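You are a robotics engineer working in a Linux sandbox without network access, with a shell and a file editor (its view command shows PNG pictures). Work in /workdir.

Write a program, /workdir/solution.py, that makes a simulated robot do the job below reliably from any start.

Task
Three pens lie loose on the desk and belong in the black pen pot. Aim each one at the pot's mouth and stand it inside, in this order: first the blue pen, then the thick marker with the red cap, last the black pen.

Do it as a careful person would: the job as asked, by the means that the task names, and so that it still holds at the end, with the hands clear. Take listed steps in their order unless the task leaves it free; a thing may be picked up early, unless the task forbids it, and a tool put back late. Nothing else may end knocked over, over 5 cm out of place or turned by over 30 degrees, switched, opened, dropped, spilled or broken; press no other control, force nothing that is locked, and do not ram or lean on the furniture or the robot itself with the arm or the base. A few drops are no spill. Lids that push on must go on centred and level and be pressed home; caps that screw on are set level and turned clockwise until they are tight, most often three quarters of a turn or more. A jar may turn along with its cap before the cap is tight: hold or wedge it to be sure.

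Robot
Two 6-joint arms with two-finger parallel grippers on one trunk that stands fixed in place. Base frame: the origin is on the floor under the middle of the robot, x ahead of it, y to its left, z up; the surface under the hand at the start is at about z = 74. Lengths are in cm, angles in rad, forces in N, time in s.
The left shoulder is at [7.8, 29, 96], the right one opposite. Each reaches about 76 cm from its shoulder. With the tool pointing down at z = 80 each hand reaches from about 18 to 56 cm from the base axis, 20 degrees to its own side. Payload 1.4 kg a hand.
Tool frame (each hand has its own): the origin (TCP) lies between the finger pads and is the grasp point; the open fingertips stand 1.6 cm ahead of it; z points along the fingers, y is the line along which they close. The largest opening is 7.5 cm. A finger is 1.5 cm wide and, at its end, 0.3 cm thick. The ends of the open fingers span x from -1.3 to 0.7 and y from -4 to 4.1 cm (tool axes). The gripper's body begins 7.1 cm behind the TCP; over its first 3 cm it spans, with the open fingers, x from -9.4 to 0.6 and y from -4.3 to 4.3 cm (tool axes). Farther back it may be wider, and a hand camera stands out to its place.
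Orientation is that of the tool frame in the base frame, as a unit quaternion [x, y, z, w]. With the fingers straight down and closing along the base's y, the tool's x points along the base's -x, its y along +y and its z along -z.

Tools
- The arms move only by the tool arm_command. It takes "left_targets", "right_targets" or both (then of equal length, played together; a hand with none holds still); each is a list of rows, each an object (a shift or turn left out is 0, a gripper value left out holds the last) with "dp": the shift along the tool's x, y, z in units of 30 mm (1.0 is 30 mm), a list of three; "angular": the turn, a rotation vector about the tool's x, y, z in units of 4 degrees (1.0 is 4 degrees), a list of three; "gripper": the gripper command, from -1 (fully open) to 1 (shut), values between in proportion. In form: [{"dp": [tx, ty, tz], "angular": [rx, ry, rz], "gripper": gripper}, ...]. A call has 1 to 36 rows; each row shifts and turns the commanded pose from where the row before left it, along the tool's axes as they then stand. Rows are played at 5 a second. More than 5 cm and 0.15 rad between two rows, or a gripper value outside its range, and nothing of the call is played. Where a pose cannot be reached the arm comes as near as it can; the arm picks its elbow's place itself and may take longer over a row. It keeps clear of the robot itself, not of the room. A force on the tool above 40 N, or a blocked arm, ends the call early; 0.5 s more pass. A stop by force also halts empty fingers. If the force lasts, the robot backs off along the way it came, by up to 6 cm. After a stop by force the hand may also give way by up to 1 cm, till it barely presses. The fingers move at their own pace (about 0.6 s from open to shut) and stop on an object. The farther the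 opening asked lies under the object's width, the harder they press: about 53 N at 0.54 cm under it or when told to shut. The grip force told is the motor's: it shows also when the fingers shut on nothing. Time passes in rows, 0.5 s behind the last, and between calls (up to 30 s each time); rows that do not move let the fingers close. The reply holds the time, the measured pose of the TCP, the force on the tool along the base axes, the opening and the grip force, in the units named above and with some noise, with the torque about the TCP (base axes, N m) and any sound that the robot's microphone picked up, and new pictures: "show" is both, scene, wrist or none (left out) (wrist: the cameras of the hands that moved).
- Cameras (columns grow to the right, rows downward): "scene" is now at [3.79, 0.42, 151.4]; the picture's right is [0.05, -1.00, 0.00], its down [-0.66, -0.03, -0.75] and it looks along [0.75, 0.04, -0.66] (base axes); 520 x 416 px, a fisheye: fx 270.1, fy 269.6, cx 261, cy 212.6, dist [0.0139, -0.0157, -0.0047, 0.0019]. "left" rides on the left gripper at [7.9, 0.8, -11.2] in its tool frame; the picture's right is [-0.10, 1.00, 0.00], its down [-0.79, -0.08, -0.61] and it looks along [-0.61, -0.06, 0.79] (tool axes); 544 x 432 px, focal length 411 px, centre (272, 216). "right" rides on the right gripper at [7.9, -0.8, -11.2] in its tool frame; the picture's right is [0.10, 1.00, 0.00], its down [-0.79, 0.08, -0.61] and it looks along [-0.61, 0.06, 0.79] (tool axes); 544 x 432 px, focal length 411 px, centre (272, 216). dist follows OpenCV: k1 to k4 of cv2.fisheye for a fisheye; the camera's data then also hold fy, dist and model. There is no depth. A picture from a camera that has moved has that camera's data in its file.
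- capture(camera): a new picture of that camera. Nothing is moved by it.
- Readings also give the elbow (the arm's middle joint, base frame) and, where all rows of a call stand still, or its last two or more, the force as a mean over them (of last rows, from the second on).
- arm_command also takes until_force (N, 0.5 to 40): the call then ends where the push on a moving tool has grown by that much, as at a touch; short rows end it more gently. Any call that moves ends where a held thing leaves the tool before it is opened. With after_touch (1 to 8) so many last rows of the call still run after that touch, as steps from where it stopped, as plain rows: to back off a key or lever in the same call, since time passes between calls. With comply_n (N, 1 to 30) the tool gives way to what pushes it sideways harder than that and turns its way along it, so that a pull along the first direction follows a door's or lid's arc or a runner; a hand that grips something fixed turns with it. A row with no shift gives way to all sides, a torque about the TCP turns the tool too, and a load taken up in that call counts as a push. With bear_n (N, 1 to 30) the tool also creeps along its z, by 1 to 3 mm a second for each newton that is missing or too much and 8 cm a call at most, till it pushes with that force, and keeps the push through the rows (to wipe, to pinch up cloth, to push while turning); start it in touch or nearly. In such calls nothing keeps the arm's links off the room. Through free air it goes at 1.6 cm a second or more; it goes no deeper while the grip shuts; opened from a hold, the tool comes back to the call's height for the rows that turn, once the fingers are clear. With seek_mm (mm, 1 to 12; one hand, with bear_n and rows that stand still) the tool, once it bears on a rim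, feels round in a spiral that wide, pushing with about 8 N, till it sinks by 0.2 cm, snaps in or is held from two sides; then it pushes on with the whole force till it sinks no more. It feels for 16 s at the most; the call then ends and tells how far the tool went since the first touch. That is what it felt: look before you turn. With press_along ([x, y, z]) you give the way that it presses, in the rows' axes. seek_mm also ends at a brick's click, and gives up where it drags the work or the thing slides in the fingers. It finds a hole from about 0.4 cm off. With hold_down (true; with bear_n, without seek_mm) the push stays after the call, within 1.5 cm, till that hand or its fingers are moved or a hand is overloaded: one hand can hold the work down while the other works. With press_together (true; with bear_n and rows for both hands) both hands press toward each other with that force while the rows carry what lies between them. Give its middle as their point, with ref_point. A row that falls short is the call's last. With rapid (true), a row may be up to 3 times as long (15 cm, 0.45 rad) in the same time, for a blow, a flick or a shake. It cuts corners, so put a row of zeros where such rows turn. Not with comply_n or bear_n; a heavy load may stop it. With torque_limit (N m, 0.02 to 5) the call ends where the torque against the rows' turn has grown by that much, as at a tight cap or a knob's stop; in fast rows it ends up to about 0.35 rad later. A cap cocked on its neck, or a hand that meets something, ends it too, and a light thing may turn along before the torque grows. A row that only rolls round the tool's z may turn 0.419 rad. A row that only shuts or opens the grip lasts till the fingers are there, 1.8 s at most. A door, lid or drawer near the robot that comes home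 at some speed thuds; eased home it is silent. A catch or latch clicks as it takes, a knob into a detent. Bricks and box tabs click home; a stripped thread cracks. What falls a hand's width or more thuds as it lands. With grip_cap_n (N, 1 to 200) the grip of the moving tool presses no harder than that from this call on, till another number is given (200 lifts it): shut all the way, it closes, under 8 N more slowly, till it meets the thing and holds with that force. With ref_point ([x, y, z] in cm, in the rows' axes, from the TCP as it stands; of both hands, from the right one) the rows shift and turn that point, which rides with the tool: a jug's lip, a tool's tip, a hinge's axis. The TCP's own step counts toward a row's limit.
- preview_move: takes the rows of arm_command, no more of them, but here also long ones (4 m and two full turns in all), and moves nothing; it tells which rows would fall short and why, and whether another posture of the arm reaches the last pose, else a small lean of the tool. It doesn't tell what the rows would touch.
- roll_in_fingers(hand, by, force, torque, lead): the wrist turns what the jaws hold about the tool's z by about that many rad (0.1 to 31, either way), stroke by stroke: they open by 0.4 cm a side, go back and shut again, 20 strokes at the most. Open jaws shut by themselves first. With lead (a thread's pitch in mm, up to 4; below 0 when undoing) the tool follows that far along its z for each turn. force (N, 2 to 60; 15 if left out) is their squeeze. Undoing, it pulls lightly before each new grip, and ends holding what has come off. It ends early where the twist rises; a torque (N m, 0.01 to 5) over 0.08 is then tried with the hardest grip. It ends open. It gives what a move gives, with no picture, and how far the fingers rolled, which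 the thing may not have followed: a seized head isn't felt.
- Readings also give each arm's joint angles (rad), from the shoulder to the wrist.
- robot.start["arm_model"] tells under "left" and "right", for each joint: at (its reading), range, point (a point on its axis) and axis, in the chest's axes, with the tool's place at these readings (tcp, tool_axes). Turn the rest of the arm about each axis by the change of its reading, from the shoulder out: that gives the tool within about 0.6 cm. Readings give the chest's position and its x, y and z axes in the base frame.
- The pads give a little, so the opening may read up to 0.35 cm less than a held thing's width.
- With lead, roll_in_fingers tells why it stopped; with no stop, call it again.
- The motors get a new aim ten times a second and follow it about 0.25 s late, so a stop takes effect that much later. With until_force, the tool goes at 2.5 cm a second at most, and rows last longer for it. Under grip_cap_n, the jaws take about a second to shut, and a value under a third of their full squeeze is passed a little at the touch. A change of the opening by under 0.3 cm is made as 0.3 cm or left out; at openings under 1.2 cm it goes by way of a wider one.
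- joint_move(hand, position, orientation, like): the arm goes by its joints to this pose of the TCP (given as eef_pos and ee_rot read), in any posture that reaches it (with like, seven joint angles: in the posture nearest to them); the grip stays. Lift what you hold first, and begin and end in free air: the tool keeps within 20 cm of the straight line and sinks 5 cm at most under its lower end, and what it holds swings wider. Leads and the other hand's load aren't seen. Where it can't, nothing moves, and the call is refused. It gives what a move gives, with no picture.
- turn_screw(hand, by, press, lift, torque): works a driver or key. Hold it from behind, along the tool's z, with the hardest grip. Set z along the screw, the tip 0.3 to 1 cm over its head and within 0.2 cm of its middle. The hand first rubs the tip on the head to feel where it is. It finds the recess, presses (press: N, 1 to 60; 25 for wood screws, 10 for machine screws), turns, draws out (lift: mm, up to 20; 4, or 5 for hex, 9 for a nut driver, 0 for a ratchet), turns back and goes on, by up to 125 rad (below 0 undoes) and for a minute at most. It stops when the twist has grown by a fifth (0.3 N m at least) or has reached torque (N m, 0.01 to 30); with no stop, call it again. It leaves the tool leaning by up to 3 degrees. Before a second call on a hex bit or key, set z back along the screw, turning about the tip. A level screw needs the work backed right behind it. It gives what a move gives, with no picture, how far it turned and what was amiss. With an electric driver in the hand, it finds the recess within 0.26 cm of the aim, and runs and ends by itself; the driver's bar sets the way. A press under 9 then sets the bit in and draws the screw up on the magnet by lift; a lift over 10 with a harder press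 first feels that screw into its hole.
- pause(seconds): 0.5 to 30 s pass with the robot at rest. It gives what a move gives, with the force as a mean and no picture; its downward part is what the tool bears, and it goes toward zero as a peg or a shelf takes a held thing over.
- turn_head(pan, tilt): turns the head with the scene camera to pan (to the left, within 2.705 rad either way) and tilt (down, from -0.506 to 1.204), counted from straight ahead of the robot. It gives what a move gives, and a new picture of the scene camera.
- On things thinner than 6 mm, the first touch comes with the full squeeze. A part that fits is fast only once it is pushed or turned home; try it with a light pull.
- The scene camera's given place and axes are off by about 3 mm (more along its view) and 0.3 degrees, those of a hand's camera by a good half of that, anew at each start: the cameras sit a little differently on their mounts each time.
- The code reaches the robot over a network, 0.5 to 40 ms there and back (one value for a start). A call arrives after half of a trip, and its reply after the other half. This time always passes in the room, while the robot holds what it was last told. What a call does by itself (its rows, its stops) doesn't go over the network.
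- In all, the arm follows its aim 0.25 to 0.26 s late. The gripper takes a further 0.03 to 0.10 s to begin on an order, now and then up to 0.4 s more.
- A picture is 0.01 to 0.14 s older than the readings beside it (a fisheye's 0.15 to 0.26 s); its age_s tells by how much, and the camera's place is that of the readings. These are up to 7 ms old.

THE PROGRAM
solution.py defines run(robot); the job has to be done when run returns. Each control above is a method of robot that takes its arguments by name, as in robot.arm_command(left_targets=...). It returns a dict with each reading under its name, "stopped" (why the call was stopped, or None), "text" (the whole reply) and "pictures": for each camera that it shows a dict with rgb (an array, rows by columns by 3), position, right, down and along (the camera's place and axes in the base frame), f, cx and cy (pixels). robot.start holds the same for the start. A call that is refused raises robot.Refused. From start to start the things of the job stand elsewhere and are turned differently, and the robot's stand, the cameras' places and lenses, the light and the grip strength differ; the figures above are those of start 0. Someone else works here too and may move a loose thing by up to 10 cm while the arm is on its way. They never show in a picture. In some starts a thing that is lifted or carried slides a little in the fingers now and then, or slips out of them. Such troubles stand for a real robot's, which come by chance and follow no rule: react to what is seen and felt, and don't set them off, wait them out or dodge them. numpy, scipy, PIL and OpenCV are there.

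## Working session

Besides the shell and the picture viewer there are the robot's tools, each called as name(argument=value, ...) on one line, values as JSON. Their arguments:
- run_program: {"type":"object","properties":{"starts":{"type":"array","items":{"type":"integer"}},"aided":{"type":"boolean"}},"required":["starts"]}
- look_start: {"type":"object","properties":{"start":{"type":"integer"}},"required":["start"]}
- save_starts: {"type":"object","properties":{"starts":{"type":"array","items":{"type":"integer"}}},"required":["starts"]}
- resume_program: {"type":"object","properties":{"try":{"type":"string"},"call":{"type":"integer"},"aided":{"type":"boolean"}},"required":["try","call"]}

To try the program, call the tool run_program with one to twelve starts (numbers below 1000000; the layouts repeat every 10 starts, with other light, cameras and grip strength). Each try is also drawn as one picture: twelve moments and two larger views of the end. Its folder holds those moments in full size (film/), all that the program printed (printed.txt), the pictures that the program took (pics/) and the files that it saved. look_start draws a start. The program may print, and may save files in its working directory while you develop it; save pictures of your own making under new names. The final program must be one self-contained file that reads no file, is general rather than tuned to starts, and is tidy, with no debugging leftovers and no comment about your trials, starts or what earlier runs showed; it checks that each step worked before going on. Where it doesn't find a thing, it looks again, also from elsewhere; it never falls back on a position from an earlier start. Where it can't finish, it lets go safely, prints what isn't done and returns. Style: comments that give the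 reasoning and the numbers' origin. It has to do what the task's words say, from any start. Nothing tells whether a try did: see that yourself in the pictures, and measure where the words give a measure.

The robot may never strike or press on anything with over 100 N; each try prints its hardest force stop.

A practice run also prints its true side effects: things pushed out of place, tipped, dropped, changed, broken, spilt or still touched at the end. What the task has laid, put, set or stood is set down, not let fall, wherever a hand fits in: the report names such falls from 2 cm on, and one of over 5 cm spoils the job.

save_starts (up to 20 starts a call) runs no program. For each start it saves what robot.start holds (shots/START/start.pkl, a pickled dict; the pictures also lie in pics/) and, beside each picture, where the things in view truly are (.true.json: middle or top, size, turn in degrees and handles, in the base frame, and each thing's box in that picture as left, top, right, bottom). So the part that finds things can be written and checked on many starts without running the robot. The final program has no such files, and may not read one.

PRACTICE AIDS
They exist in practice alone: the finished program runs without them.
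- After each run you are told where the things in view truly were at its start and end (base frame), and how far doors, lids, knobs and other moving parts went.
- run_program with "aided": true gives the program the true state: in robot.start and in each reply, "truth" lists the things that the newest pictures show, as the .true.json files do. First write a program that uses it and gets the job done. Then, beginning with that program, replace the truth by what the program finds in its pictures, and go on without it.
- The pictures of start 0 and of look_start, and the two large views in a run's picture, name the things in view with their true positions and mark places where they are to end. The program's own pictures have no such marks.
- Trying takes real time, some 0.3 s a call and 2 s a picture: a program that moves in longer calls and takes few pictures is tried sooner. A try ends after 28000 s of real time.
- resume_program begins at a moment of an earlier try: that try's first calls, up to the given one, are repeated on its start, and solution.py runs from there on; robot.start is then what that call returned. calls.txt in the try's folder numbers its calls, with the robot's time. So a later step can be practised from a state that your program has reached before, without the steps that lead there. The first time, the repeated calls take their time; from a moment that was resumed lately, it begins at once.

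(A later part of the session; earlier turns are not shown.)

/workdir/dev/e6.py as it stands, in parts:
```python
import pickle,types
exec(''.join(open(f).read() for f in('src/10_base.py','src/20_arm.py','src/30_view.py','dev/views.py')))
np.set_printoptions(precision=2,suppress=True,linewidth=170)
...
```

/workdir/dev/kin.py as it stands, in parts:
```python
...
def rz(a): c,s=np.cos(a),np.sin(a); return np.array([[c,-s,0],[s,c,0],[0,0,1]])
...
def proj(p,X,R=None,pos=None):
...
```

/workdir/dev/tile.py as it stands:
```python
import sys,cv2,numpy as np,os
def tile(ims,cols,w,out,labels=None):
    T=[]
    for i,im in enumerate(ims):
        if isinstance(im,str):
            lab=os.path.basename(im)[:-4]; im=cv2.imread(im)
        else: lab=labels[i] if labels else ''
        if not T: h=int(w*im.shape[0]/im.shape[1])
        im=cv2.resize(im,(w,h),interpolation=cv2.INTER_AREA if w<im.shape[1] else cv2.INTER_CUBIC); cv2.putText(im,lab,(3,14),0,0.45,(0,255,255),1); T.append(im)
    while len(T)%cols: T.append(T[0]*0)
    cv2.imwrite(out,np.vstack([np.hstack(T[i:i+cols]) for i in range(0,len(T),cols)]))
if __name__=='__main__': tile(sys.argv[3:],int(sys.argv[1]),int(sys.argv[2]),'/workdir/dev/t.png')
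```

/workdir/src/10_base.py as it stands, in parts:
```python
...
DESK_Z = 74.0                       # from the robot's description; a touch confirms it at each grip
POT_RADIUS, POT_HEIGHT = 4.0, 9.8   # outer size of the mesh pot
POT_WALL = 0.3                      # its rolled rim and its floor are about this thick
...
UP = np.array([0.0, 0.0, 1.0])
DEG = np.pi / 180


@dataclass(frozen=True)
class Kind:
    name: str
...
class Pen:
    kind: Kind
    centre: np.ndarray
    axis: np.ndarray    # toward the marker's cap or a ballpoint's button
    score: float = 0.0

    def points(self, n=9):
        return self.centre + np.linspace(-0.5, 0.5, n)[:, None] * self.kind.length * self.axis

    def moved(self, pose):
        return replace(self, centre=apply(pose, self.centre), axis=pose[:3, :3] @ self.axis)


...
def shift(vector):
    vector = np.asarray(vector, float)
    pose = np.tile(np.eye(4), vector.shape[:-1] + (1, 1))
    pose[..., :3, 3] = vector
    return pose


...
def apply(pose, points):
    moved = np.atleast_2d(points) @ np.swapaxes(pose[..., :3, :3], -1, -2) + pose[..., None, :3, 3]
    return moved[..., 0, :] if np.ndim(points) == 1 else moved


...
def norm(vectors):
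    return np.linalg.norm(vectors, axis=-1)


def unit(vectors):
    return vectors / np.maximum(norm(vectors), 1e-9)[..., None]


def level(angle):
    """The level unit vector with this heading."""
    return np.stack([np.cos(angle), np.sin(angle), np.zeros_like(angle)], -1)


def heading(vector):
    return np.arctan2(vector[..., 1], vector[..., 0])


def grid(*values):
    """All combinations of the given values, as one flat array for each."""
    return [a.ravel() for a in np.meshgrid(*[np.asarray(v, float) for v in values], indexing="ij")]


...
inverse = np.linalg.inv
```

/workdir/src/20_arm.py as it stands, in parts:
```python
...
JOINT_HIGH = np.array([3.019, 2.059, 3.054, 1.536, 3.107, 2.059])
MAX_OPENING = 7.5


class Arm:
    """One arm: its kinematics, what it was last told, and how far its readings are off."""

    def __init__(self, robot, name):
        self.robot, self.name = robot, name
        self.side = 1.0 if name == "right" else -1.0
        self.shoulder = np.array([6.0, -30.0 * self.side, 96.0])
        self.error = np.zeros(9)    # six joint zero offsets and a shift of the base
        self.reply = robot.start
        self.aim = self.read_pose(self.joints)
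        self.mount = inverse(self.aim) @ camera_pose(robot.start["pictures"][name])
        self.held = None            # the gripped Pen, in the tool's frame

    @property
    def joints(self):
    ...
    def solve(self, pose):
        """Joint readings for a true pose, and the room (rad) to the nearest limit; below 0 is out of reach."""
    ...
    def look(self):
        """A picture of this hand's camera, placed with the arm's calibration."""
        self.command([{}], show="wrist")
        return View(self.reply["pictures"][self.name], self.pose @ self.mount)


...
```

```bash
cd /workdir; cat > dev/e7.py <<'E'
import sys; sys.path.insert(0,'dev')
from kin import *; from tile import tile
out=[]
for s in (20,21,23,25,27,28):
    L=pickle.load(open(f'runs/004_start{s}/log.pkl','rb')); r=L[1][2]; p=r['pictures']['scene']
    x,y=np.meshgrid(np.arange(95,20,-.2),np.arange(50,-50,-.2),indexing='ij')
    uv=proj(p,np.c_[x.ravel(),y.ravel(),x.ravel()*0+74.5]).reshape(x.shape+(2,)).astype(np.float32)-.5
    o=cv2.remap(p['rgb'][...,::-1].copy(),uv[...,0],uv[...,1],cv2.INTER_CUBIC)
    m=np.median(o[250:300,150:350].reshape(-1,3),0); o=np.clip(o/m*180,0,255).astype(np.uint8)
    for t in r['truth'][:4]: cv2.circle(o,(int((50-t['centre'][1])*5),int((95-t['centre'][0])*5)),1,(0,255,0),-1)
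    out.append(o); print(s,m,p['position'],p['age_s'])
tile(out,3,500,'dev/t.png')
E
python3 dev/e7.py
```

```text
20 [142. 157. 166.] [  2.5    0.   149.44] 0.184
21 [127. 144. 156.] [  2.49  -0.01 149.42] 0.236
23 [111. 133. 162.] [  2.49   0.01 149.42] 0.213
25 [119. 131. 137.] [  2.5    0.   149.43] 0.216
27 [130. 146. 153.] [  2.5   -0.01 149.44] 0.204
28 [101. 121. 139.] [  2.48  -0.01 149.41] 0.195
```

View /workdir/dev/t.png

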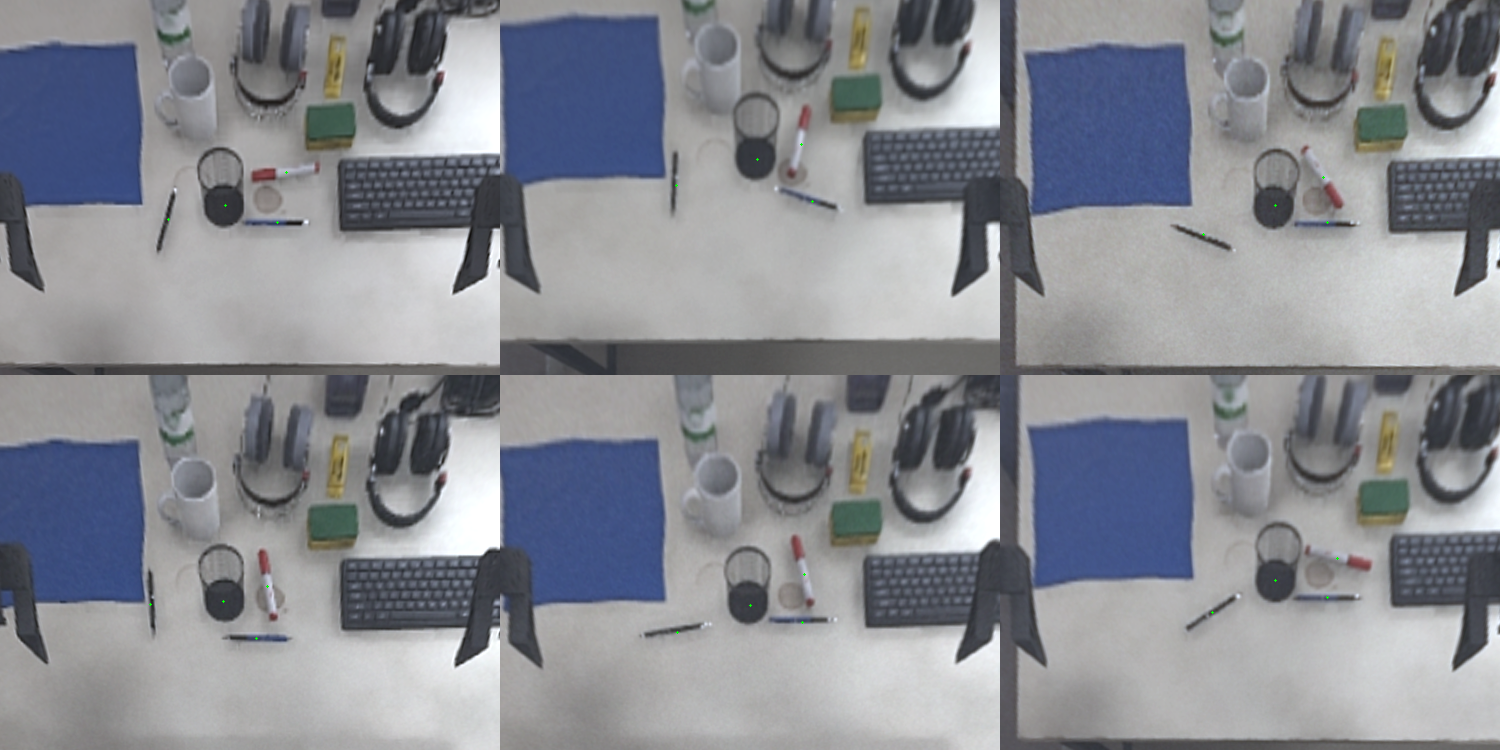

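```bash
cd /workdir; cat > dev/e8.py <<'E'
import sys; sys.path.insert(0,'dev')
from kin import *; from tile import tile; import gt
out=[[],[],[]]
for s in (20,23,25,27,28,22):
    L=pickle.load(open(f'runs/004_start{s}/log.pkl','rb')); truth=L[1][2]['truth']; done=set()
    for tag,h,r in L:
        if tag!='cal': continue
        p=r['pictures'][h]; (R,t),_,e,sd=gt.solve(p,truth,np.c_[p['right'],p['down'],p['along']],p['position'])
        for k,o in enumerate([truth[0],truth[2],truth[3]]):
            u=rz(np.radians(o['yaw'])); a,b=np.meshgrid(np.arange(-8,8,1/30),np.arange(-1.6,1.6,1/30))
            X=np.c_[a.ravel(),b.ravel(),0*a.ravel()]@u.T+o['centre']; uv=proj(p,X,R,t).reshape(a.shape+(2,)).astype(np.float32)-.5
            if k in done or cv2.remap(gt.MASK,uv[...,0],uv[...,1],0).mean()<.97: continue
            im=cv2.remap(p['rgb'][...,::-1].copy(),uv[...,0],uv[...,1],cv2.INTER_CUBIC); m=np.median(im.reshape(-1,3),0)
            if s==20: print(k,np.log(im[40:56].mean(0)[15::30,::-1]/m).T)
            im=np.clip(im/m*180,0,255).astype(np.uint8); im[:8,::30]=(0,0,255); im[:16,240]=(0,0,255); out[k].append(im); done.add(k)
n=min(len(o) for o in out); print(n)
cv2.imwrite('dev/t.png',np.hstack([np.vstack(o[:n]) for o in out]))
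L=pickle.load(open(f'runs/004_start21/log.pkl','rb'))
tile([r['pictures'][h if tag=='cal' else 'scene']['rgb'][...,::-1].copy() for tag,h,r in L[2:]],5,300,'dev/t2.png')
E
python3 dev/e8.py
```

```text
2 [[ 0.54  0.25 -0.02  0.37  0.13 -0.09 -0.46 -0.44 -0.58 -0.77 -0.75 -0.74 -0.71 -0.13 -0.22  0.12]
 [ 0.45  0.18 -0.09  0.3   0.06 -0.15 -0.5  -0.5  -0.64 -0.8  -0.78 -0.78 -0.76 -0.21 -0.31  0.02]
 [ 0.34  0.12 -0.14  0.28  0.04 -0.17 -0.5  -0.52 -0.68 -0.81 -0.79 -0.77 -0.75 -0.26 -0.39 -0.08]]
1 [[ 0.33  0.04  0.4   0.41  0.38  0.41  0.41  0.44  0.4   0.14  0.21  0.21  0.2   0.2  -0.21 -0.15]
 [ 0.2  -0.65  0.28  0.3   0.26  0.3   0.29  0.33  0.29  0.03 -0.55 -0.51 -0.5  -0.47 -0.36 -0.27]
 [ 0.01 -0.78  0.17  0.19  0.15  0.18  0.18  0.21  0.18 -0.08 -0.63 -0.61 -0.61 -0.59 -0.5  -0.46]]
0 [[-0.68 -0.4  -0.45 -0.63 -0.61 -0.56 -0.53 -0.68 -0.46 -0.42 -0.82 -0.68 -0.69 -0.86  0.08  0.32]
 [-0.79 -0.49 -0.5  -0.69 -0.69 -0.58 -0.5  -0.59 -0.37 -0.33 -0.84 -0.75 -0.76 -0.97 -0.05  0.2 ]
 [-0.92 -0.58 -0.48 -0.66 -0.69 -0.52 -0.31 -0.27 -0.08 -0.06 -0.76 -0.81 -0.81 -1.06 -0.16  0.06]]
5
```

View /workdir/dev/t.png

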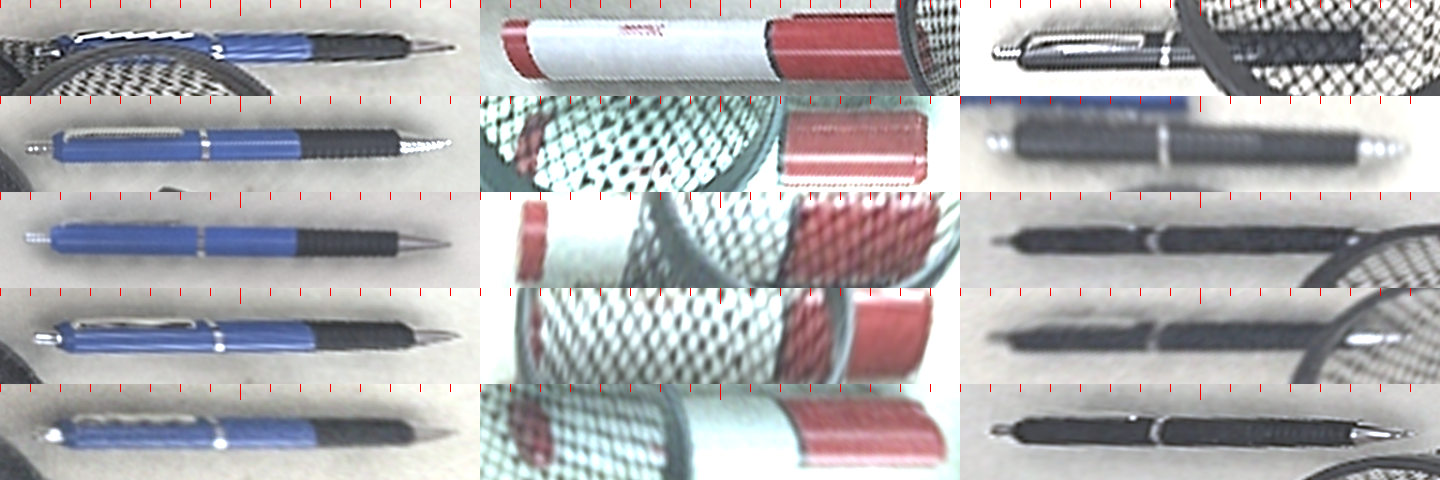

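View /workdir/dev/t2.png

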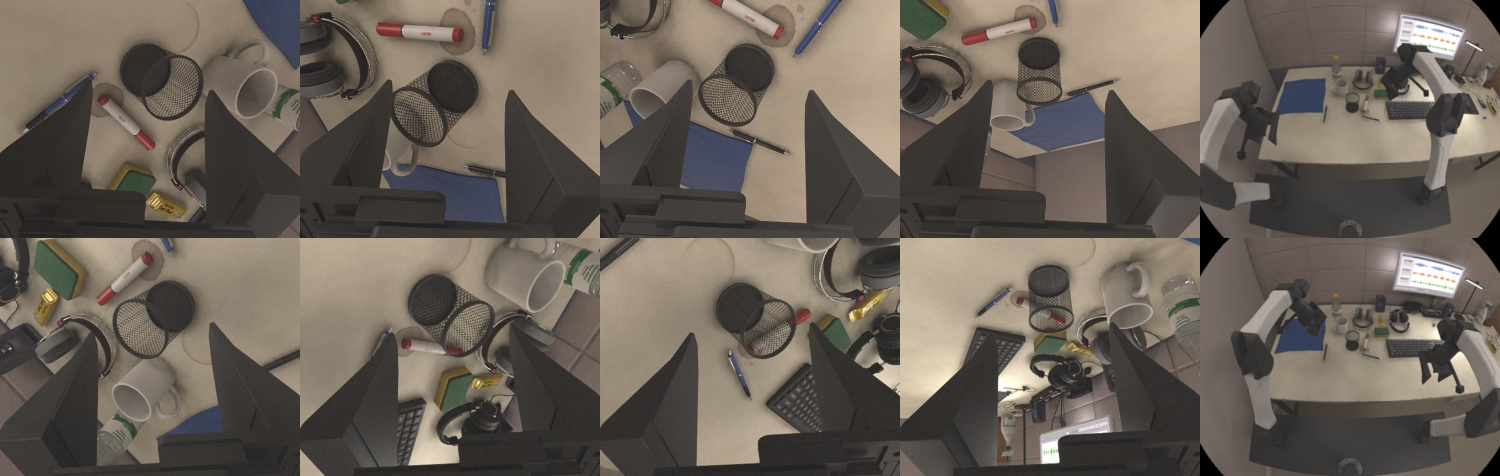

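```bash
cd /workdir; python3 - <<'E'
import re
s=open('src/10_base.py').read()
a=s.index('@dataclass(frozen=True)'); b=s.index('@dataclass\nclass Pen')
s=s[:a]+'''DARK, BLUISH, REDDISH = range(3)    # the colour cues that a View computes


@dataclass(frozen=True)
class Kind:
    name: str
    length: float
    radius: float
    hold: float     # from an end to where a finger lies wholly on the barrel
    marks: tuple    # (cue, from, to, samples, weight) along the axis; below 0 the cue must be absent


# A ballpoint is a dark barrel of 11.5 cm between two chrome ends. The blue one is
# blue but for 3.3 cm of rubber grip. The marker is white with a red cap of 4.7 cm
# and a red plug of 0.8 cm. The marks past the ends tell a pen from a cable or an edge.
BARREL = ((DARK, -5.5, 5.5, 12, 1.0), (DARK, -7.6, -6.2, 2, -0.8), (DARK, 6.2, 7.6, 2, -0.8))
BLUE = Kind("blue pen", 14.2, 0.5, 2.7, BARREL + ((BLUISH, -5.4, 2.1, 8, 1.5), (BLUISH, 2.9, 5.0, 2, -1.0)))
BLACK = Kind("black pen", 14.2, 0.5, 2.7, BARREL + ((BLUISH, -4.5, 4.5, 6, -1.5),))
MARKER = Kind("marker with the red cap", 13.5, 0.9, 2.0,
              ((REDDISH, 2.4, 6.4, 5, 1.0), (REDDISH, -6.5, -6.2, 2, 1.0), (REDDISH, -5.2, 1.4, 4, -0.7),
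               (REDDISH, -7.4, 7.4, 2, -0.7)))
ORDER = (BLUE, MARKER, BLACK)


'''+s[b:]
s=s.replace("a ballpoint's button","a ballpoint's tip").replace("DEG = np.pi / 180\n\n\n","DEG = np.pi / 180\n")
open('src/10_base.py','w').write(s)
s=open('src/20_arm.py').read()
s=s.replace('''        return View(self.reply["pictures"][self.name], self.pose @ self.mount)
''','''        return self.view(self.reply)

    def view(self, reply):
        hand = [apply(inverse(self.mount), part) for part in hand_parts(self.opening)]
        return View(reply["pictures"][self.name], self.pose @ self.mount, hand)
''')
s=s.replace('''MAX_OPENING = 7.5
''','''MAX_OPENING = 7.5

# Sections through a finger, from its tip to the gripper's body: z, lowest x and thickness.
# Its other edge is straight, at x = 0.7. The ends are from the robot's description, the
# rest is measured in side views of the hand.
FINGER = np.array([[1.6, -0.7, 0.3], [0.0, -2.0, 0.8], [-2.2, -3.9, 1.6],
                   [-4.0, -6.0, 2.4], [-5.2, -9.3, 2.7], [-7.1, -9.4, 2.7]])


def hand_parts(opening):
    """The corners of the convex pieces of the hand that its own camera can see."""
    parts = [np.array(list(itertools.product((-9.4, 0.6), (-6.5, 6.5), (-6.5, -8.0))))]
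    for side, i in itertools.product((-1, 1), range(len(FINGER) - 1)):
        parts.append(np.array([(x, side * (opening / 2 + y), z) for z, back, thick in FINGER[i:i + 2]
                               for x in (back, 0.7) for y in (0, thick)]))
    return parts
''')
open('src/20_arm.py','w').write(s)
E
cat > src/30_view.py <<'E'


# --------------------------------------------------------------- the cameras

def camera_pose(picture):
    pose = shift(picture["position"])
    pose[:3, :3] = Rotation.from_matrix(np.c_[picture["right"], picture["down"], picture["along"]]).as_matrix()
    return pose


class View:
    """A picture and its camera, asked by points in the base frame.

    The cues are logarithms of the colours and only their differences between nearby
    points are used, so brightness and colour cast drop out.
    """

    def __init__(self, picture, pose=None, hand=()):
        self.picture = picture
        self.pose = camera_pose(picture) if pose is None else pose
        self.fisheye = picture.get("model") == "fisheye"
        # A pen is 3 px wide for the head, so its picture is hardly smoothed. The 10 calms the grain in black.
        rgb = cv2.GaussianBlur(np.asarray(picture["rgb"], np.float32), (0, 0), 0.5 if self.fisheye else 1.3) + 10
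        r, g, b = np.moveaxis(rgb, -1, 0)
        self.cues = np.stack([-np.log(r + g), np.log(2 * b / (r + g)), np.log(r / g)])
        hidden = np.zeros(r.shape, np.uint8)
        for part in hand:
            cv2.fillConvexPoly(hidden, cv2.convexHull(self.pixels(part).astype(np.int32)), 1)
        self.cues[:, cv2.dilate(hidden, np.ones((9, 9), np.uint8)) > 0] = np.nan

    @property
    def place(self):
        return self.pose[:3, 3]

    def pixels(self, local):
        p = self.picture
        if self.fisheye:
            angle = np.arctan2(norm(local[..., :2]), local[..., 2])
            flat = unit(local[..., :2]) * (angle * np.polyval([*p["dist"][::-1], 1], angle ** 2))[..., None]
        else:
            flat = local[..., :2] / np.maximum(local[..., 2:], 0.1)
        return flat * [p["f"], p.get("fy", p["f"])] + [p["cx"] - 0.5, p["cy"] - 0.5]

    def project(self, points):
        return self.pixels((points - self.place) @ self.pose[:3, :3])

    def at(self, cue, points):
        """The cue where these points appear; NaN outside the picture or behind the camera's own hand."""
        uv = self.project(points)
        return map_coordinates(self.cues[cue], [uv[..., 1], uv[..., 0]], order=1, cval=np.nan)

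    def pixel_size(self, points):
        return norm(points - self.place)[..., None] / self.picture["f"]

    def stripe(self, cue, points, along, radius):
        """From 0 to 1: how plainly a rod through each point stands out from both of its sides."""
        across = unit(np.cross(along, points - self.place))
        pixel = self.pixel_size(points)
        inner, outer = np.maximum(0.7 * radius - pixel, 0) * across, (1.2 * radius + 2 * pixel) * across
        contrast = ((self.at(cue, points + inner) + self.at(cue, points - inner)) / 2
                    - np.maximum(self.at(cue, points + outer), self.at(cue, points - outer)))
        # Blur of some 2 px thins out a narrow rod's contrast. Plain black is a little
        # bluer than the beige desk, hence the floor for that cue.
        contrast = contrast * np.hypot(1, 2 * pixel[..., 0] / radius)
        floor, full = {DARK: (0.05, 0.5), BLUISH: (0.13, 0.2), REDDISH: (0.08, 0.4)}[cue]
        return np.tanh(np.maximum(contrast - floor, 0) / full)


def search(score, halves, steps, keep=4, rounds=3):
    """The offsets within +-halves that score best: a grid, then finer grids round its best few."""
    steps = np.array(steps, float)
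    trials = np.stack(grid(*map(span, halves, steps)), -1)
    around = np.stack(grid(*[(-1, 0, 1) if half else (0,) for half in halves]), -1)
    for _ in range(rounds):
        steps = steps / 2
        best = trials[np.argsort(-score(trials))[:keep]]
        trials = np.unique((best[:, None] + around * steps).reshape(-1, len(steps)).round(6), axis=0)
    scores = score(trials)
    return trials[np.argmax(scores)], scores.max()


# ------------------------------------------------------------ finding things

def pen_match(view, kind, centres, axes, unseen=0.0):
    """From 0 to 1: how well each guess fits the pen's marks. A mark that is out of sight counts as `unseen`."""
    total = 0.0
    for cue, first, last, count, weight in kind.marks:
        points = centres[:, None] + np.linspace(first, last, count)[:, None] * axes[:, None]
        found = view.stripe(cue, points, axes[:, None], kind.radius)
        total = total + weight * np.nan_to_num(found, nan=unseen if weight > 0 else 0.0).sum(1)
    return total / sum(count * max(weight, 0) for *_, count, weight in kind.marks)


def refine_pen(view, pen, reach, twist, unseen=0.0):
    """The best fit for a pen that lies on the desk within reach (cm) and twist (rad) of a guess."""
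    def guesses(t):
        return (pen.centre + t[:, :1] * pen.axis + t[:, 1:2] * np.cross(UP, pen.axis),
                level(heading(pen.axis) + t[:, 2]))

    best, score = search(lambda t: pen_match(view, pen.kind, *guesses(t), unseen),
                         (reach, reach, twist), (0.5, 0.3, 3 * DEG))
    centres, axes = guesses(best[None])
    return Pen(pen.kind, centres[0], axes[0], score)


def desk_points(step):
    """A grid over all of the desk that either arm can reach."""
    x, y = np.meshgrid(np.arange(15, 95, step), np.arange(-55, 55, step), indexing="ij")
    return np.stack([x, y, np.full_like(x, DESK_Z)], -1)


def find_pen(view, kind):
    """The best fit for this pen anywhere on the desk."""
    cue, first, last = kind.marks[0][:3]
    points = desk_points(0.4) + kind.radius * UP
    top = np.nan_to_num(view.at(cue, points), nan=0.0).astype(np.float32)
    # Only thin streaks (under 3.6 cm) of the pen's main colour can be part of it.
    streaks = cv2.morphologyEx(top, cv2.MORPH_TOPHAT, cv2.getStructuringElement(cv2.MORPH_ELLIPSE, (9, 9)))
    seeds = points[streaks > 0.15]
    if not len(seeds):
        return Pen(kind, points[0, 0], level(0.0))
    index, angle = grid(range(len(seeds)), np.arange(0, 360, 6) * DEG)
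    middles, axes = seeds[index.astype(int)], level(angle)
    for side in (-0.35, 0.35):      # a cheap first test: the streak goes on to both sides
        cells = (middles + side * (last - first) * axes - points[0, 0])[:, :2] / 0.4
        keep = np.argsort(-map_coordinates(streaks, cells.T, order=1))[:len(axes) // 3 + 50]
        middles, axes = middles[keep], axes[keep]
    centres = middles - (first + last) / 2 * axes
    scores = pen_match(view, kind, centres, axes)
    found = []
    for _ in range(3):
        i = np.argmax(scores)
        found.append(refine_pen(view, Pen(kind, centres[i], axes[i]), 1.0, 6 * DEG))
        scores[(norm(centres - centres[i]) < 2) & (axes @ axes[i] > 0.9)] = -np.inf
    return max(found, key=lambda pen: pen.score)


RING = level(np.arange(0, 360, 12) * DEG)


def rim_match(view, centres):
    """How plainly the pot's rim shows as a thin dark ring round each centre."""
    points = centres[:, None] + (POT_RADIUS - POT_WALL / 2) * RING
    return np.nan_to_num(view.stripe(DARK, points, np.cross(UP, RING), 0.22), nan=0.2).mean(1)


def foot_match(view, centres):
    """How plainly the pot's floor shows, through the mesh, as a black disc round each centre."""
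    edge = centres[:, None] + POT_RADIUS * RING
    across = unit(np.cross(np.cross(UP, RING), view.place - edge)) * (0.1 + 1.5 * view.pixel_size(edge))
    inside = np.minimum(view.at(DARK, edge - across), view.at(DARK, edge - 1.5 * RING) + 0.1)
    return np.nan_to_num(np.tanh((inside - view.at(DARK, edge + across)) / 0.8), nan=0.2).mean(1)


FOOT_RISE, RIM_RISE = 0.3 * UP, (POT_HEIGHT - 0.25) * UP     # the middles of the pot's two dark bands


def find_pot(view):
    """Where the pot stands on the desk, and how well that fits (0 to 1)."""
    def match(places):
        return (foot_match(view, places + FOOT_RISE) + rim_match(view, places + RIM_RISE)) / 2

    points = desk_points(0.5)
    dark = np.nan_to_num(view.at(DARK, points), nan=0.0).astype(np.float32)
    blob = cv2.blur(dark, (11, 11)) - cv2.blur(dark, (23, 23))      # 5.5 cm fit inside the disc, 11.5 cm round it
    seeds = points.reshape(-1, 3)[np.argsort(-blob.ravel())[:4000]]
    start = seeds[np.argmax(match(seeds))]
    offset, score = search(lambda t: match(start + t), (0.6, 0.6, 0), (0.2, 0.2, 1))
    return start + offset, score


def sight_pot(view, pot, doubt):
    """Where a hand camera, whose pose is in doubt by so many cm at the pot, sees its foot and rim.

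    Both come in the camera's own frame. The rings' sizes give their distances.
    """
    axes = view.pose[:3, :3].T
    foot, foot_score = search(lambda t: foot_match(view, pot + FOOT_RISE + t @ axes),
                              (doubt, doubt, doubt / 2), (0.3, 0.3, 1.0))
    rim, rim_score = search(lambda t: rim_match(view, pot + RIM_RISE + (foot + t) @ axes),
                            (doubt / 2, doubt / 2, doubt / 2), (0.2, 0.2, 0.8))
    seen = apply(inverse(view.pose), pot + np.array([FOOT_RISE, RIM_RISE])) + [foot, foot + rim]
    return seen, min(foot_score, rim_score)
E
cat > dev/lib.py <<'E'
import pickle,types,glob,sys,time,json
sys.path.insert(0,'/workdir/dev')
from tile import tile
import importlib.util
open('/tmp/sol_dev.py','w').write(''.join(open(f).read() for f in sorted(glob.glob('/workdir/src/*.py'))))
sys.path.insert(0,'/tmp')
from sol_dev import *
import sol_dev as S
np.set_printoptions(precision=2,suppress=True,linewidth=190)
def fake_arm(name,reply):
    return Arm(types.SimpleNamespace(start=reply),name)
E
cat > dev/e9.py <<'E'
from lib import *
for s in range(20,30):
    L=pickle.load(open(f'runs/004_start{s}/log.pkl','rb')); r=L[1][2]; v=View(r['pictures']['scene']); T=r['truth']; t0=time.time()
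    pot,sc=find_pot(v); off=pot[:2]-T[1]['centre'][:2]; o=f'{s} pot {off} {sc:.2f}'
    for k,t in zip(ORDER,(T[0],T[2],T[3])):
        p=find_pen(v,k); u=level(t['yaw']*DEG); c=np.array(t['centre'])-(0 if k is MARKER else .45)*u
        o+=f" | {(p.centre-c)[:2]-off} {(heading(p.axis)/DEG-t['yaw']+90)%360-90:.1f} s{p.score:.2f}"
        v2=View(r['pictures']['scene']); m=np.zeros(v2.cues.shape[1:],np.uint8); uv=v.project(p.points(2)).astype(int); cv2.line(m,tuple(uv[0]),tuple(uv[1]),1,9); v2.cues[:,m>0]=np.nan
        o+=f"/{find_pen(v2,k).score:.2f}"
    m[:]=0; cv2.circle(m,tuple(v.project(pot).astype(int)),20,1,-1); v2.cues[:,m>0]=np.nan
    print(o,'pot2 %.2f'%find_pot(v2)[1],'%.1fs'%(time.time()-t0))
E
python3 dev/e9.py
```

```text
20 pot [-0.1   0.35] 0.71 | [ 0.13 -0.03] -1.5 s0.95/0.48 | [-0.12 -0.24] -0.4 s0.73/0.18 | [0.08 0.05] -3.4 s0.96/0.84 pot2 0.33 5.1s
21 pot [0.25 0.45] 0.67 | [ 0.08 -0.16] 0.4 s0.69/0.45 | [0.15 0.07] -0.9 s0.58/0.10 | [ 0.18 -0.01] 180.4 s0.90/0.83 pot2 0.35 3.6s
22 pot [ 0.17 -0.17] 0.63 | [ 0.14 -0.18] -1.0 s0.86/0.45 | [ 0.25 -0.  ] 0.4 s0.61/0.10 | [ 0.   -0.25] -0.8 s0.90/0.77 pot2 0.34 3.5s
23 pot [-0.42  0.4 ] 0.64 | [ 0.13 -0.08] -2.6 s0.83/0.46 | [0.23 0.13] -0.5 s0.67/0.19 | [-0.01  0.09] -0.4 s0.92/0.80 pot2 0.31 3.7s
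24 pot [0.2  0.23] 0.66 | [ 0.18 -0.16] -2.6 s0.75/0.46 | [0.14 0.12] -0.9 s0.58/0.11 | [0.2  0.04] -1.6 s0.92/0.82 pot2 0.37 3.5s
25 pot [ 0.25 -0.15] 0.68 | [-0.22  0.12] -0.1 s0.90/0.46 | [0.01 0.18] -0.5 s0.73/0.14 | [ 0.06 -0.19] 1.5 s0.91/0.80 pot2 0.38 4.8s
26 pot [ 0.62 -0.47] 0.71 | [ 0.2  -0.02] 1.1 s0.92/0.48 | [-0.1  -0.13] -0.6 s0.71/0.13 | [ 0.04 -0.05] 176.9 s0.96/0.84 pot2 0.40 4.4s
27 pot [0.5  0.45] 0.63 | [ 0.05 -0.08] -0.0 s0.85/0.47 | [0.11 0.1 ] -0.5 s0.63/0.11 | [0.09 0.11] -0.3 s0.94/0.76 pot2 0.32 3.7s
28 pot [-0.15  0.03] 0.61 | [ 0.25 -0.1 ] -0.4 s0.67/0.46 | [-0.   -0.01] 0.1 s0.60/0.10 | [0.26 0.02] -0.6 s0.92/0.79 pot2 0.29 3.4s
29 pot [-0.8  -0.15] 0.63 | [ 0.37 -0.07] 0.5 s0.86/0.47 | [ 0.1  -0.03] 1.9 s0.66/0.13 | [ 0.21 -0.19] 2.0 s0.94/0.78 pot2 0.33 3.9s
```

```bash
cd /workdir; cat > dev/e10.py <<'E'
from lib import *
def raw(v,cue,p,a,b):
    points=p.centre+np.linspace(a,b,12)[:,None]*p.axis; radius=p.kind.radius
    across = unit(np.cross(p.axis, points - v.place)); pixel = v.pixel_size(points)
    inner, outer = np.maximum(0.7 * radius - pixel, 0) * across, (1.2 * radius + 2 * pixel) * across
    c=(v.at(cue, points + inner) + v.at(cue, points - inner)) / 2- np.maximum(v.at(cue, points + outer), v.at(cue, points - outer))
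    c=c*np.hypot(1, 2 * pixel[..., 0] / radius); return '%.2f±%.2f'%(np.nanmean(c),np.nanstd(c))
for s in range(20,30):
    L=pickle.load(open(f'runs/004_start{s}/log.pkl','rb')); r=L[1][2]; v=View(r['pictures']['scene']); T=r['truth']
    b,m,k=[find_pen(v,k) for k in ORDER]
    print(s,'blue: dark',raw(v,DARK,b,-5,2),raw(v,DARK,b,3,5),'blue',raw(v,BLUISH,b,-5,2),raw(v,BLUISH,b,3,5),'red',raw(v,REDDISH,b,-5,2),'| black',raw(v,DARK,k,-5,5),raw(v,BLUISH,k,-5,5),'| mk',raw(v,REDDISH,m,2.5,6),raw(v,REDDISH,m,-6.5,-6.2),end=' ')
    for p in (k,b):
        M=np.zeros(v.cues.shape[1:],np.uint8); uv=v.project(p.points(2)).astype(int); cv2.line(M,tuple(uv[0]),tuple(uv[1]),1,9); v.cues[:,M>0]=np.nan
        q=find_pen(v,BLACK); print(q.centre[:2].round(),'%.2f'%q.score,end=' ')
    print('%.2f'%find_pen(v,BLUE).score)
E
python3 dev/e10.py
```

```text
20 blue: dark 1.02±0.11 1.77±0.04 blue 0.51±0.06 -0.01±0.03 red -0.17±0.04 | black 1.28±0.18 0.00±0.02 | mk 0.63±0.03 0.27±0.01 [88. -8.] 0.84 [88. -8.] 0.84 0.42
21 blue: dark 0.72±0.19 1.06±0.06 blue 0.27±0.04 0.00±0.01 red -0.08±0.01 | black 1.09±0.13 -0.01±0.02 | mk 0.47±0.13 0.30±0.01 [ 81. -41.] 0.83 [ 81. -41.] 0.83 0.41
22 blue: dark 0.90±0.09 1.16±0.03 blue 0.42±0.05 0.05±0.01 red -0.14±0.02 | black 0.92±0.08 0.02±0.01 | mk 0.52±0.04 0.21±0.00 [ 88. -13.] 0.77 [ 88. -13.] 0.77 0.39
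23 blue: dark 0.78±0.10 1.32±0.02 blue 0.39±0.05 -0.11±0.02 red -0.12±0.02 | black 1.18±0.11 -0.06±0.04 | mk 0.51±0.03 0.25±0.01 [ 89. -12.] 0.80 [ 89. -12.] 0.80 0.40
24 blue: dark 0.78±0.12 1.18±0.03 blue 0.30±0.04 -0.00±0.03 red -0.09±0.02 | black 1.08±0.09 -0.01±0.01 | mk 0.46±0.12 0.31±0.01 [ 81. -41.] 0.82 [ 81. -41.] 0.82 0.41
25 blue: dark 1.11±0.07 1.29±0.04 blue 0.47±0.05 0.03±0.02 red -0.16±0.03 | black 1.17±0.21 -0.10±0.12 | mk 0.57±0.09 0.40±0.03 [83. -8.] 0.80 [83. -8.] 0.80 0.40
26 blue: dark 1.04±0.09 1.21±0.08 blue 0.45±0.04 0.02±0.02 red -0.14±0.02 | black 1.36±0.17 0.02±0.04 | mk 0.62±0.04 0.26±0.03 [ 76. -41.] 0.84 [ 76. -41.] 0.84 0.42
27 blue: dark 0.93±0.10 1.10±0.03 blue 0.36±0.04 -0.00±0.02 red -0.11±0.02 | black 1.03±0.11 0.02±0.01 | mk 0.52±0.10 0.29±0.01 [ 70. -30.] 0.76 [ 70. -30.] 0.76 0.38
28 blue: dark 0.70±0.10 0.94±0.02 blue 0.25±0.02 -0.02±0.01 red -0.07±0.01 | black 0.94±0.13 -0.01±0.02 | mk 0.53±0.04 0.18±0.01 [ 89. -13.] 0.79 [ 89. -13.] 0.79 0.39
29 blue: dark 0.89±0.11 1.10±0.10 blue 0.36±0.03 -0.06±0.04 red -0.09±0.01 | black 1.15±0.09 -0.04±0.02 | mk 0.57±0.05 0.22±0.01 [ 87. -14.] 0.78 [ 87. -14.] 0.78 0.39
```

```bash
cd /workdir; cat > src/40_map.py <<'E'


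# ------------------------------------------------------- what else is around

class DeskMap:
    """Where the desk is free, and how high the other things on it can be, from the head's picture."""

    STEP = 0.5

    def __init__(self, view):
        self.view = view
        self.points = desk_points(self.STEP)
        cues = np.stack([view.at(cue, self.points) for cue in (DARK, BLUISH, REDDISH)], -1).astype(np.float32)
        cues = cv2.GaussianBlur(np.nan_to_num(cues), (0, 0), 0.7)
        # Most of the area is desk. Lamp and screen light it unevenly, so its colour is
        # then followed from place to place, over some 6 cm.
        odd = cues - np.median(cues[cues[..., DARK] < np.median(cues[..., DARK])], axis=0)
        for slack in (1.6, 1.2, 1.0):
            bare = ((odd[..., DARK] < 0.3 * slack) & (odd[..., BLUISH] < 0.04 * slack)
                    & (odd[..., BLUISH] > -0.15) & (np.abs(odd[..., REDDISH]) < 0.12))
            weight = bare.astype(np.float32)
            odd = cues - (cv2.GaussianBlur(cues * weight[..., None], (0, 0), 12)
                          / (cv2.GaussianBlur(weight, (0, 0), 12)[..., None] + 1e-9))
        self.bare = bare
        # A deep blue patch wider than 5 cm is the cloth, which lies flat.
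        blue = (cues[..., BLUISH] - np.median(cues[bare][:, BLUISH]) > 0.4).astype(np.uint8)
        cloth = cv2.dilate(cv2.morphologyEx(blue, cv2.MORPH_OPEN, disc(11)), disc(7)) > 0
        self.flat = bare | cloth
        self.tops = np.zeros(bare.shape)

    def at(self, layer, points):
        cells = (points[..., :2] - self.points[0, 0, :2]) / self.STEP
        return map_coordinates(layer.astype(np.float32), np.moveaxis(cells, -1, 0), order=1, mode="nearest")

    def raise_clutter(self, pot, pens):
        """Bound the height of all but the pot and the pens.

        A thing stands on the desk, so it can be no higher than the length of desk it hides from the head.
        """
        eye = self.view.place

        def shadow(points):
            return eye + (points - eye) * ((eye[2] - DESK_Z) / (eye[2] - points[..., 2:]))

        known = [(shadow(pot + np.linspace(0, POT_HEIGHT + 2, 9)[:, None] * UP), POT_RADIUS + 1.6)]
        known += [(pen.points(15), pen.kind.radius + 1.0) for pen in pens]
        covered = ~self.flat
        for centres, radius in known:
            covered &= norm(self.points[:, :, None, :2] - centres[:, :2]).min(-1) > radius
        covered = cv2.morphologyEx(covered.astype(np.uint8), cv2.MORPH_OPEN, disc(3))
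        covered = cv2.morphologyEx(covered, cv2.MORPH_CLOSE, disc(5))
        standing = covered > 0
        self.tops = np.zeros(standing.shape)
        for height in np.arange(1.0, 11.0):
            self.tops[standing] = height
            standing &= self.at(covered, shadow(self.points + height * UP)) > 0.5


def disc(size):
    return cv2.getStructuringElement(cv2.MORPH_ELLIPSE, (size, size))
E
cat > dev/e11.py <<'E'
from lib import *
out=[]
for s in range(20,30):
    L=pickle.load(open(f'runs/004_start{s}/log.pkl','rb')); r=L[1][2]; v=View(r['pictures']['scene']); T=r['truth']
    pens=[Pen(k,np.array(t['centre']),level(t['yaw']*DEG)) for k,t in zip(ORDER,(T[0],T[2],T[3]))]
    m=DeskMap(v); m.raise_clutter(find_pot(v)[0],pens)
    o=cv2.applyColorMap((m.tops*25).astype(np.uint8),cv2.COLORMAP_JET); o[m.tops==0]=0; o[m.flat&(m.tops==0)]=120; o[m.bare&(m.tops==0)]=220
    out.append(o[::-1,::-1].copy())
tile(out,5,300,'dev/t.png')
E
python3 dev/e11.py
```

```text
(no output)
```

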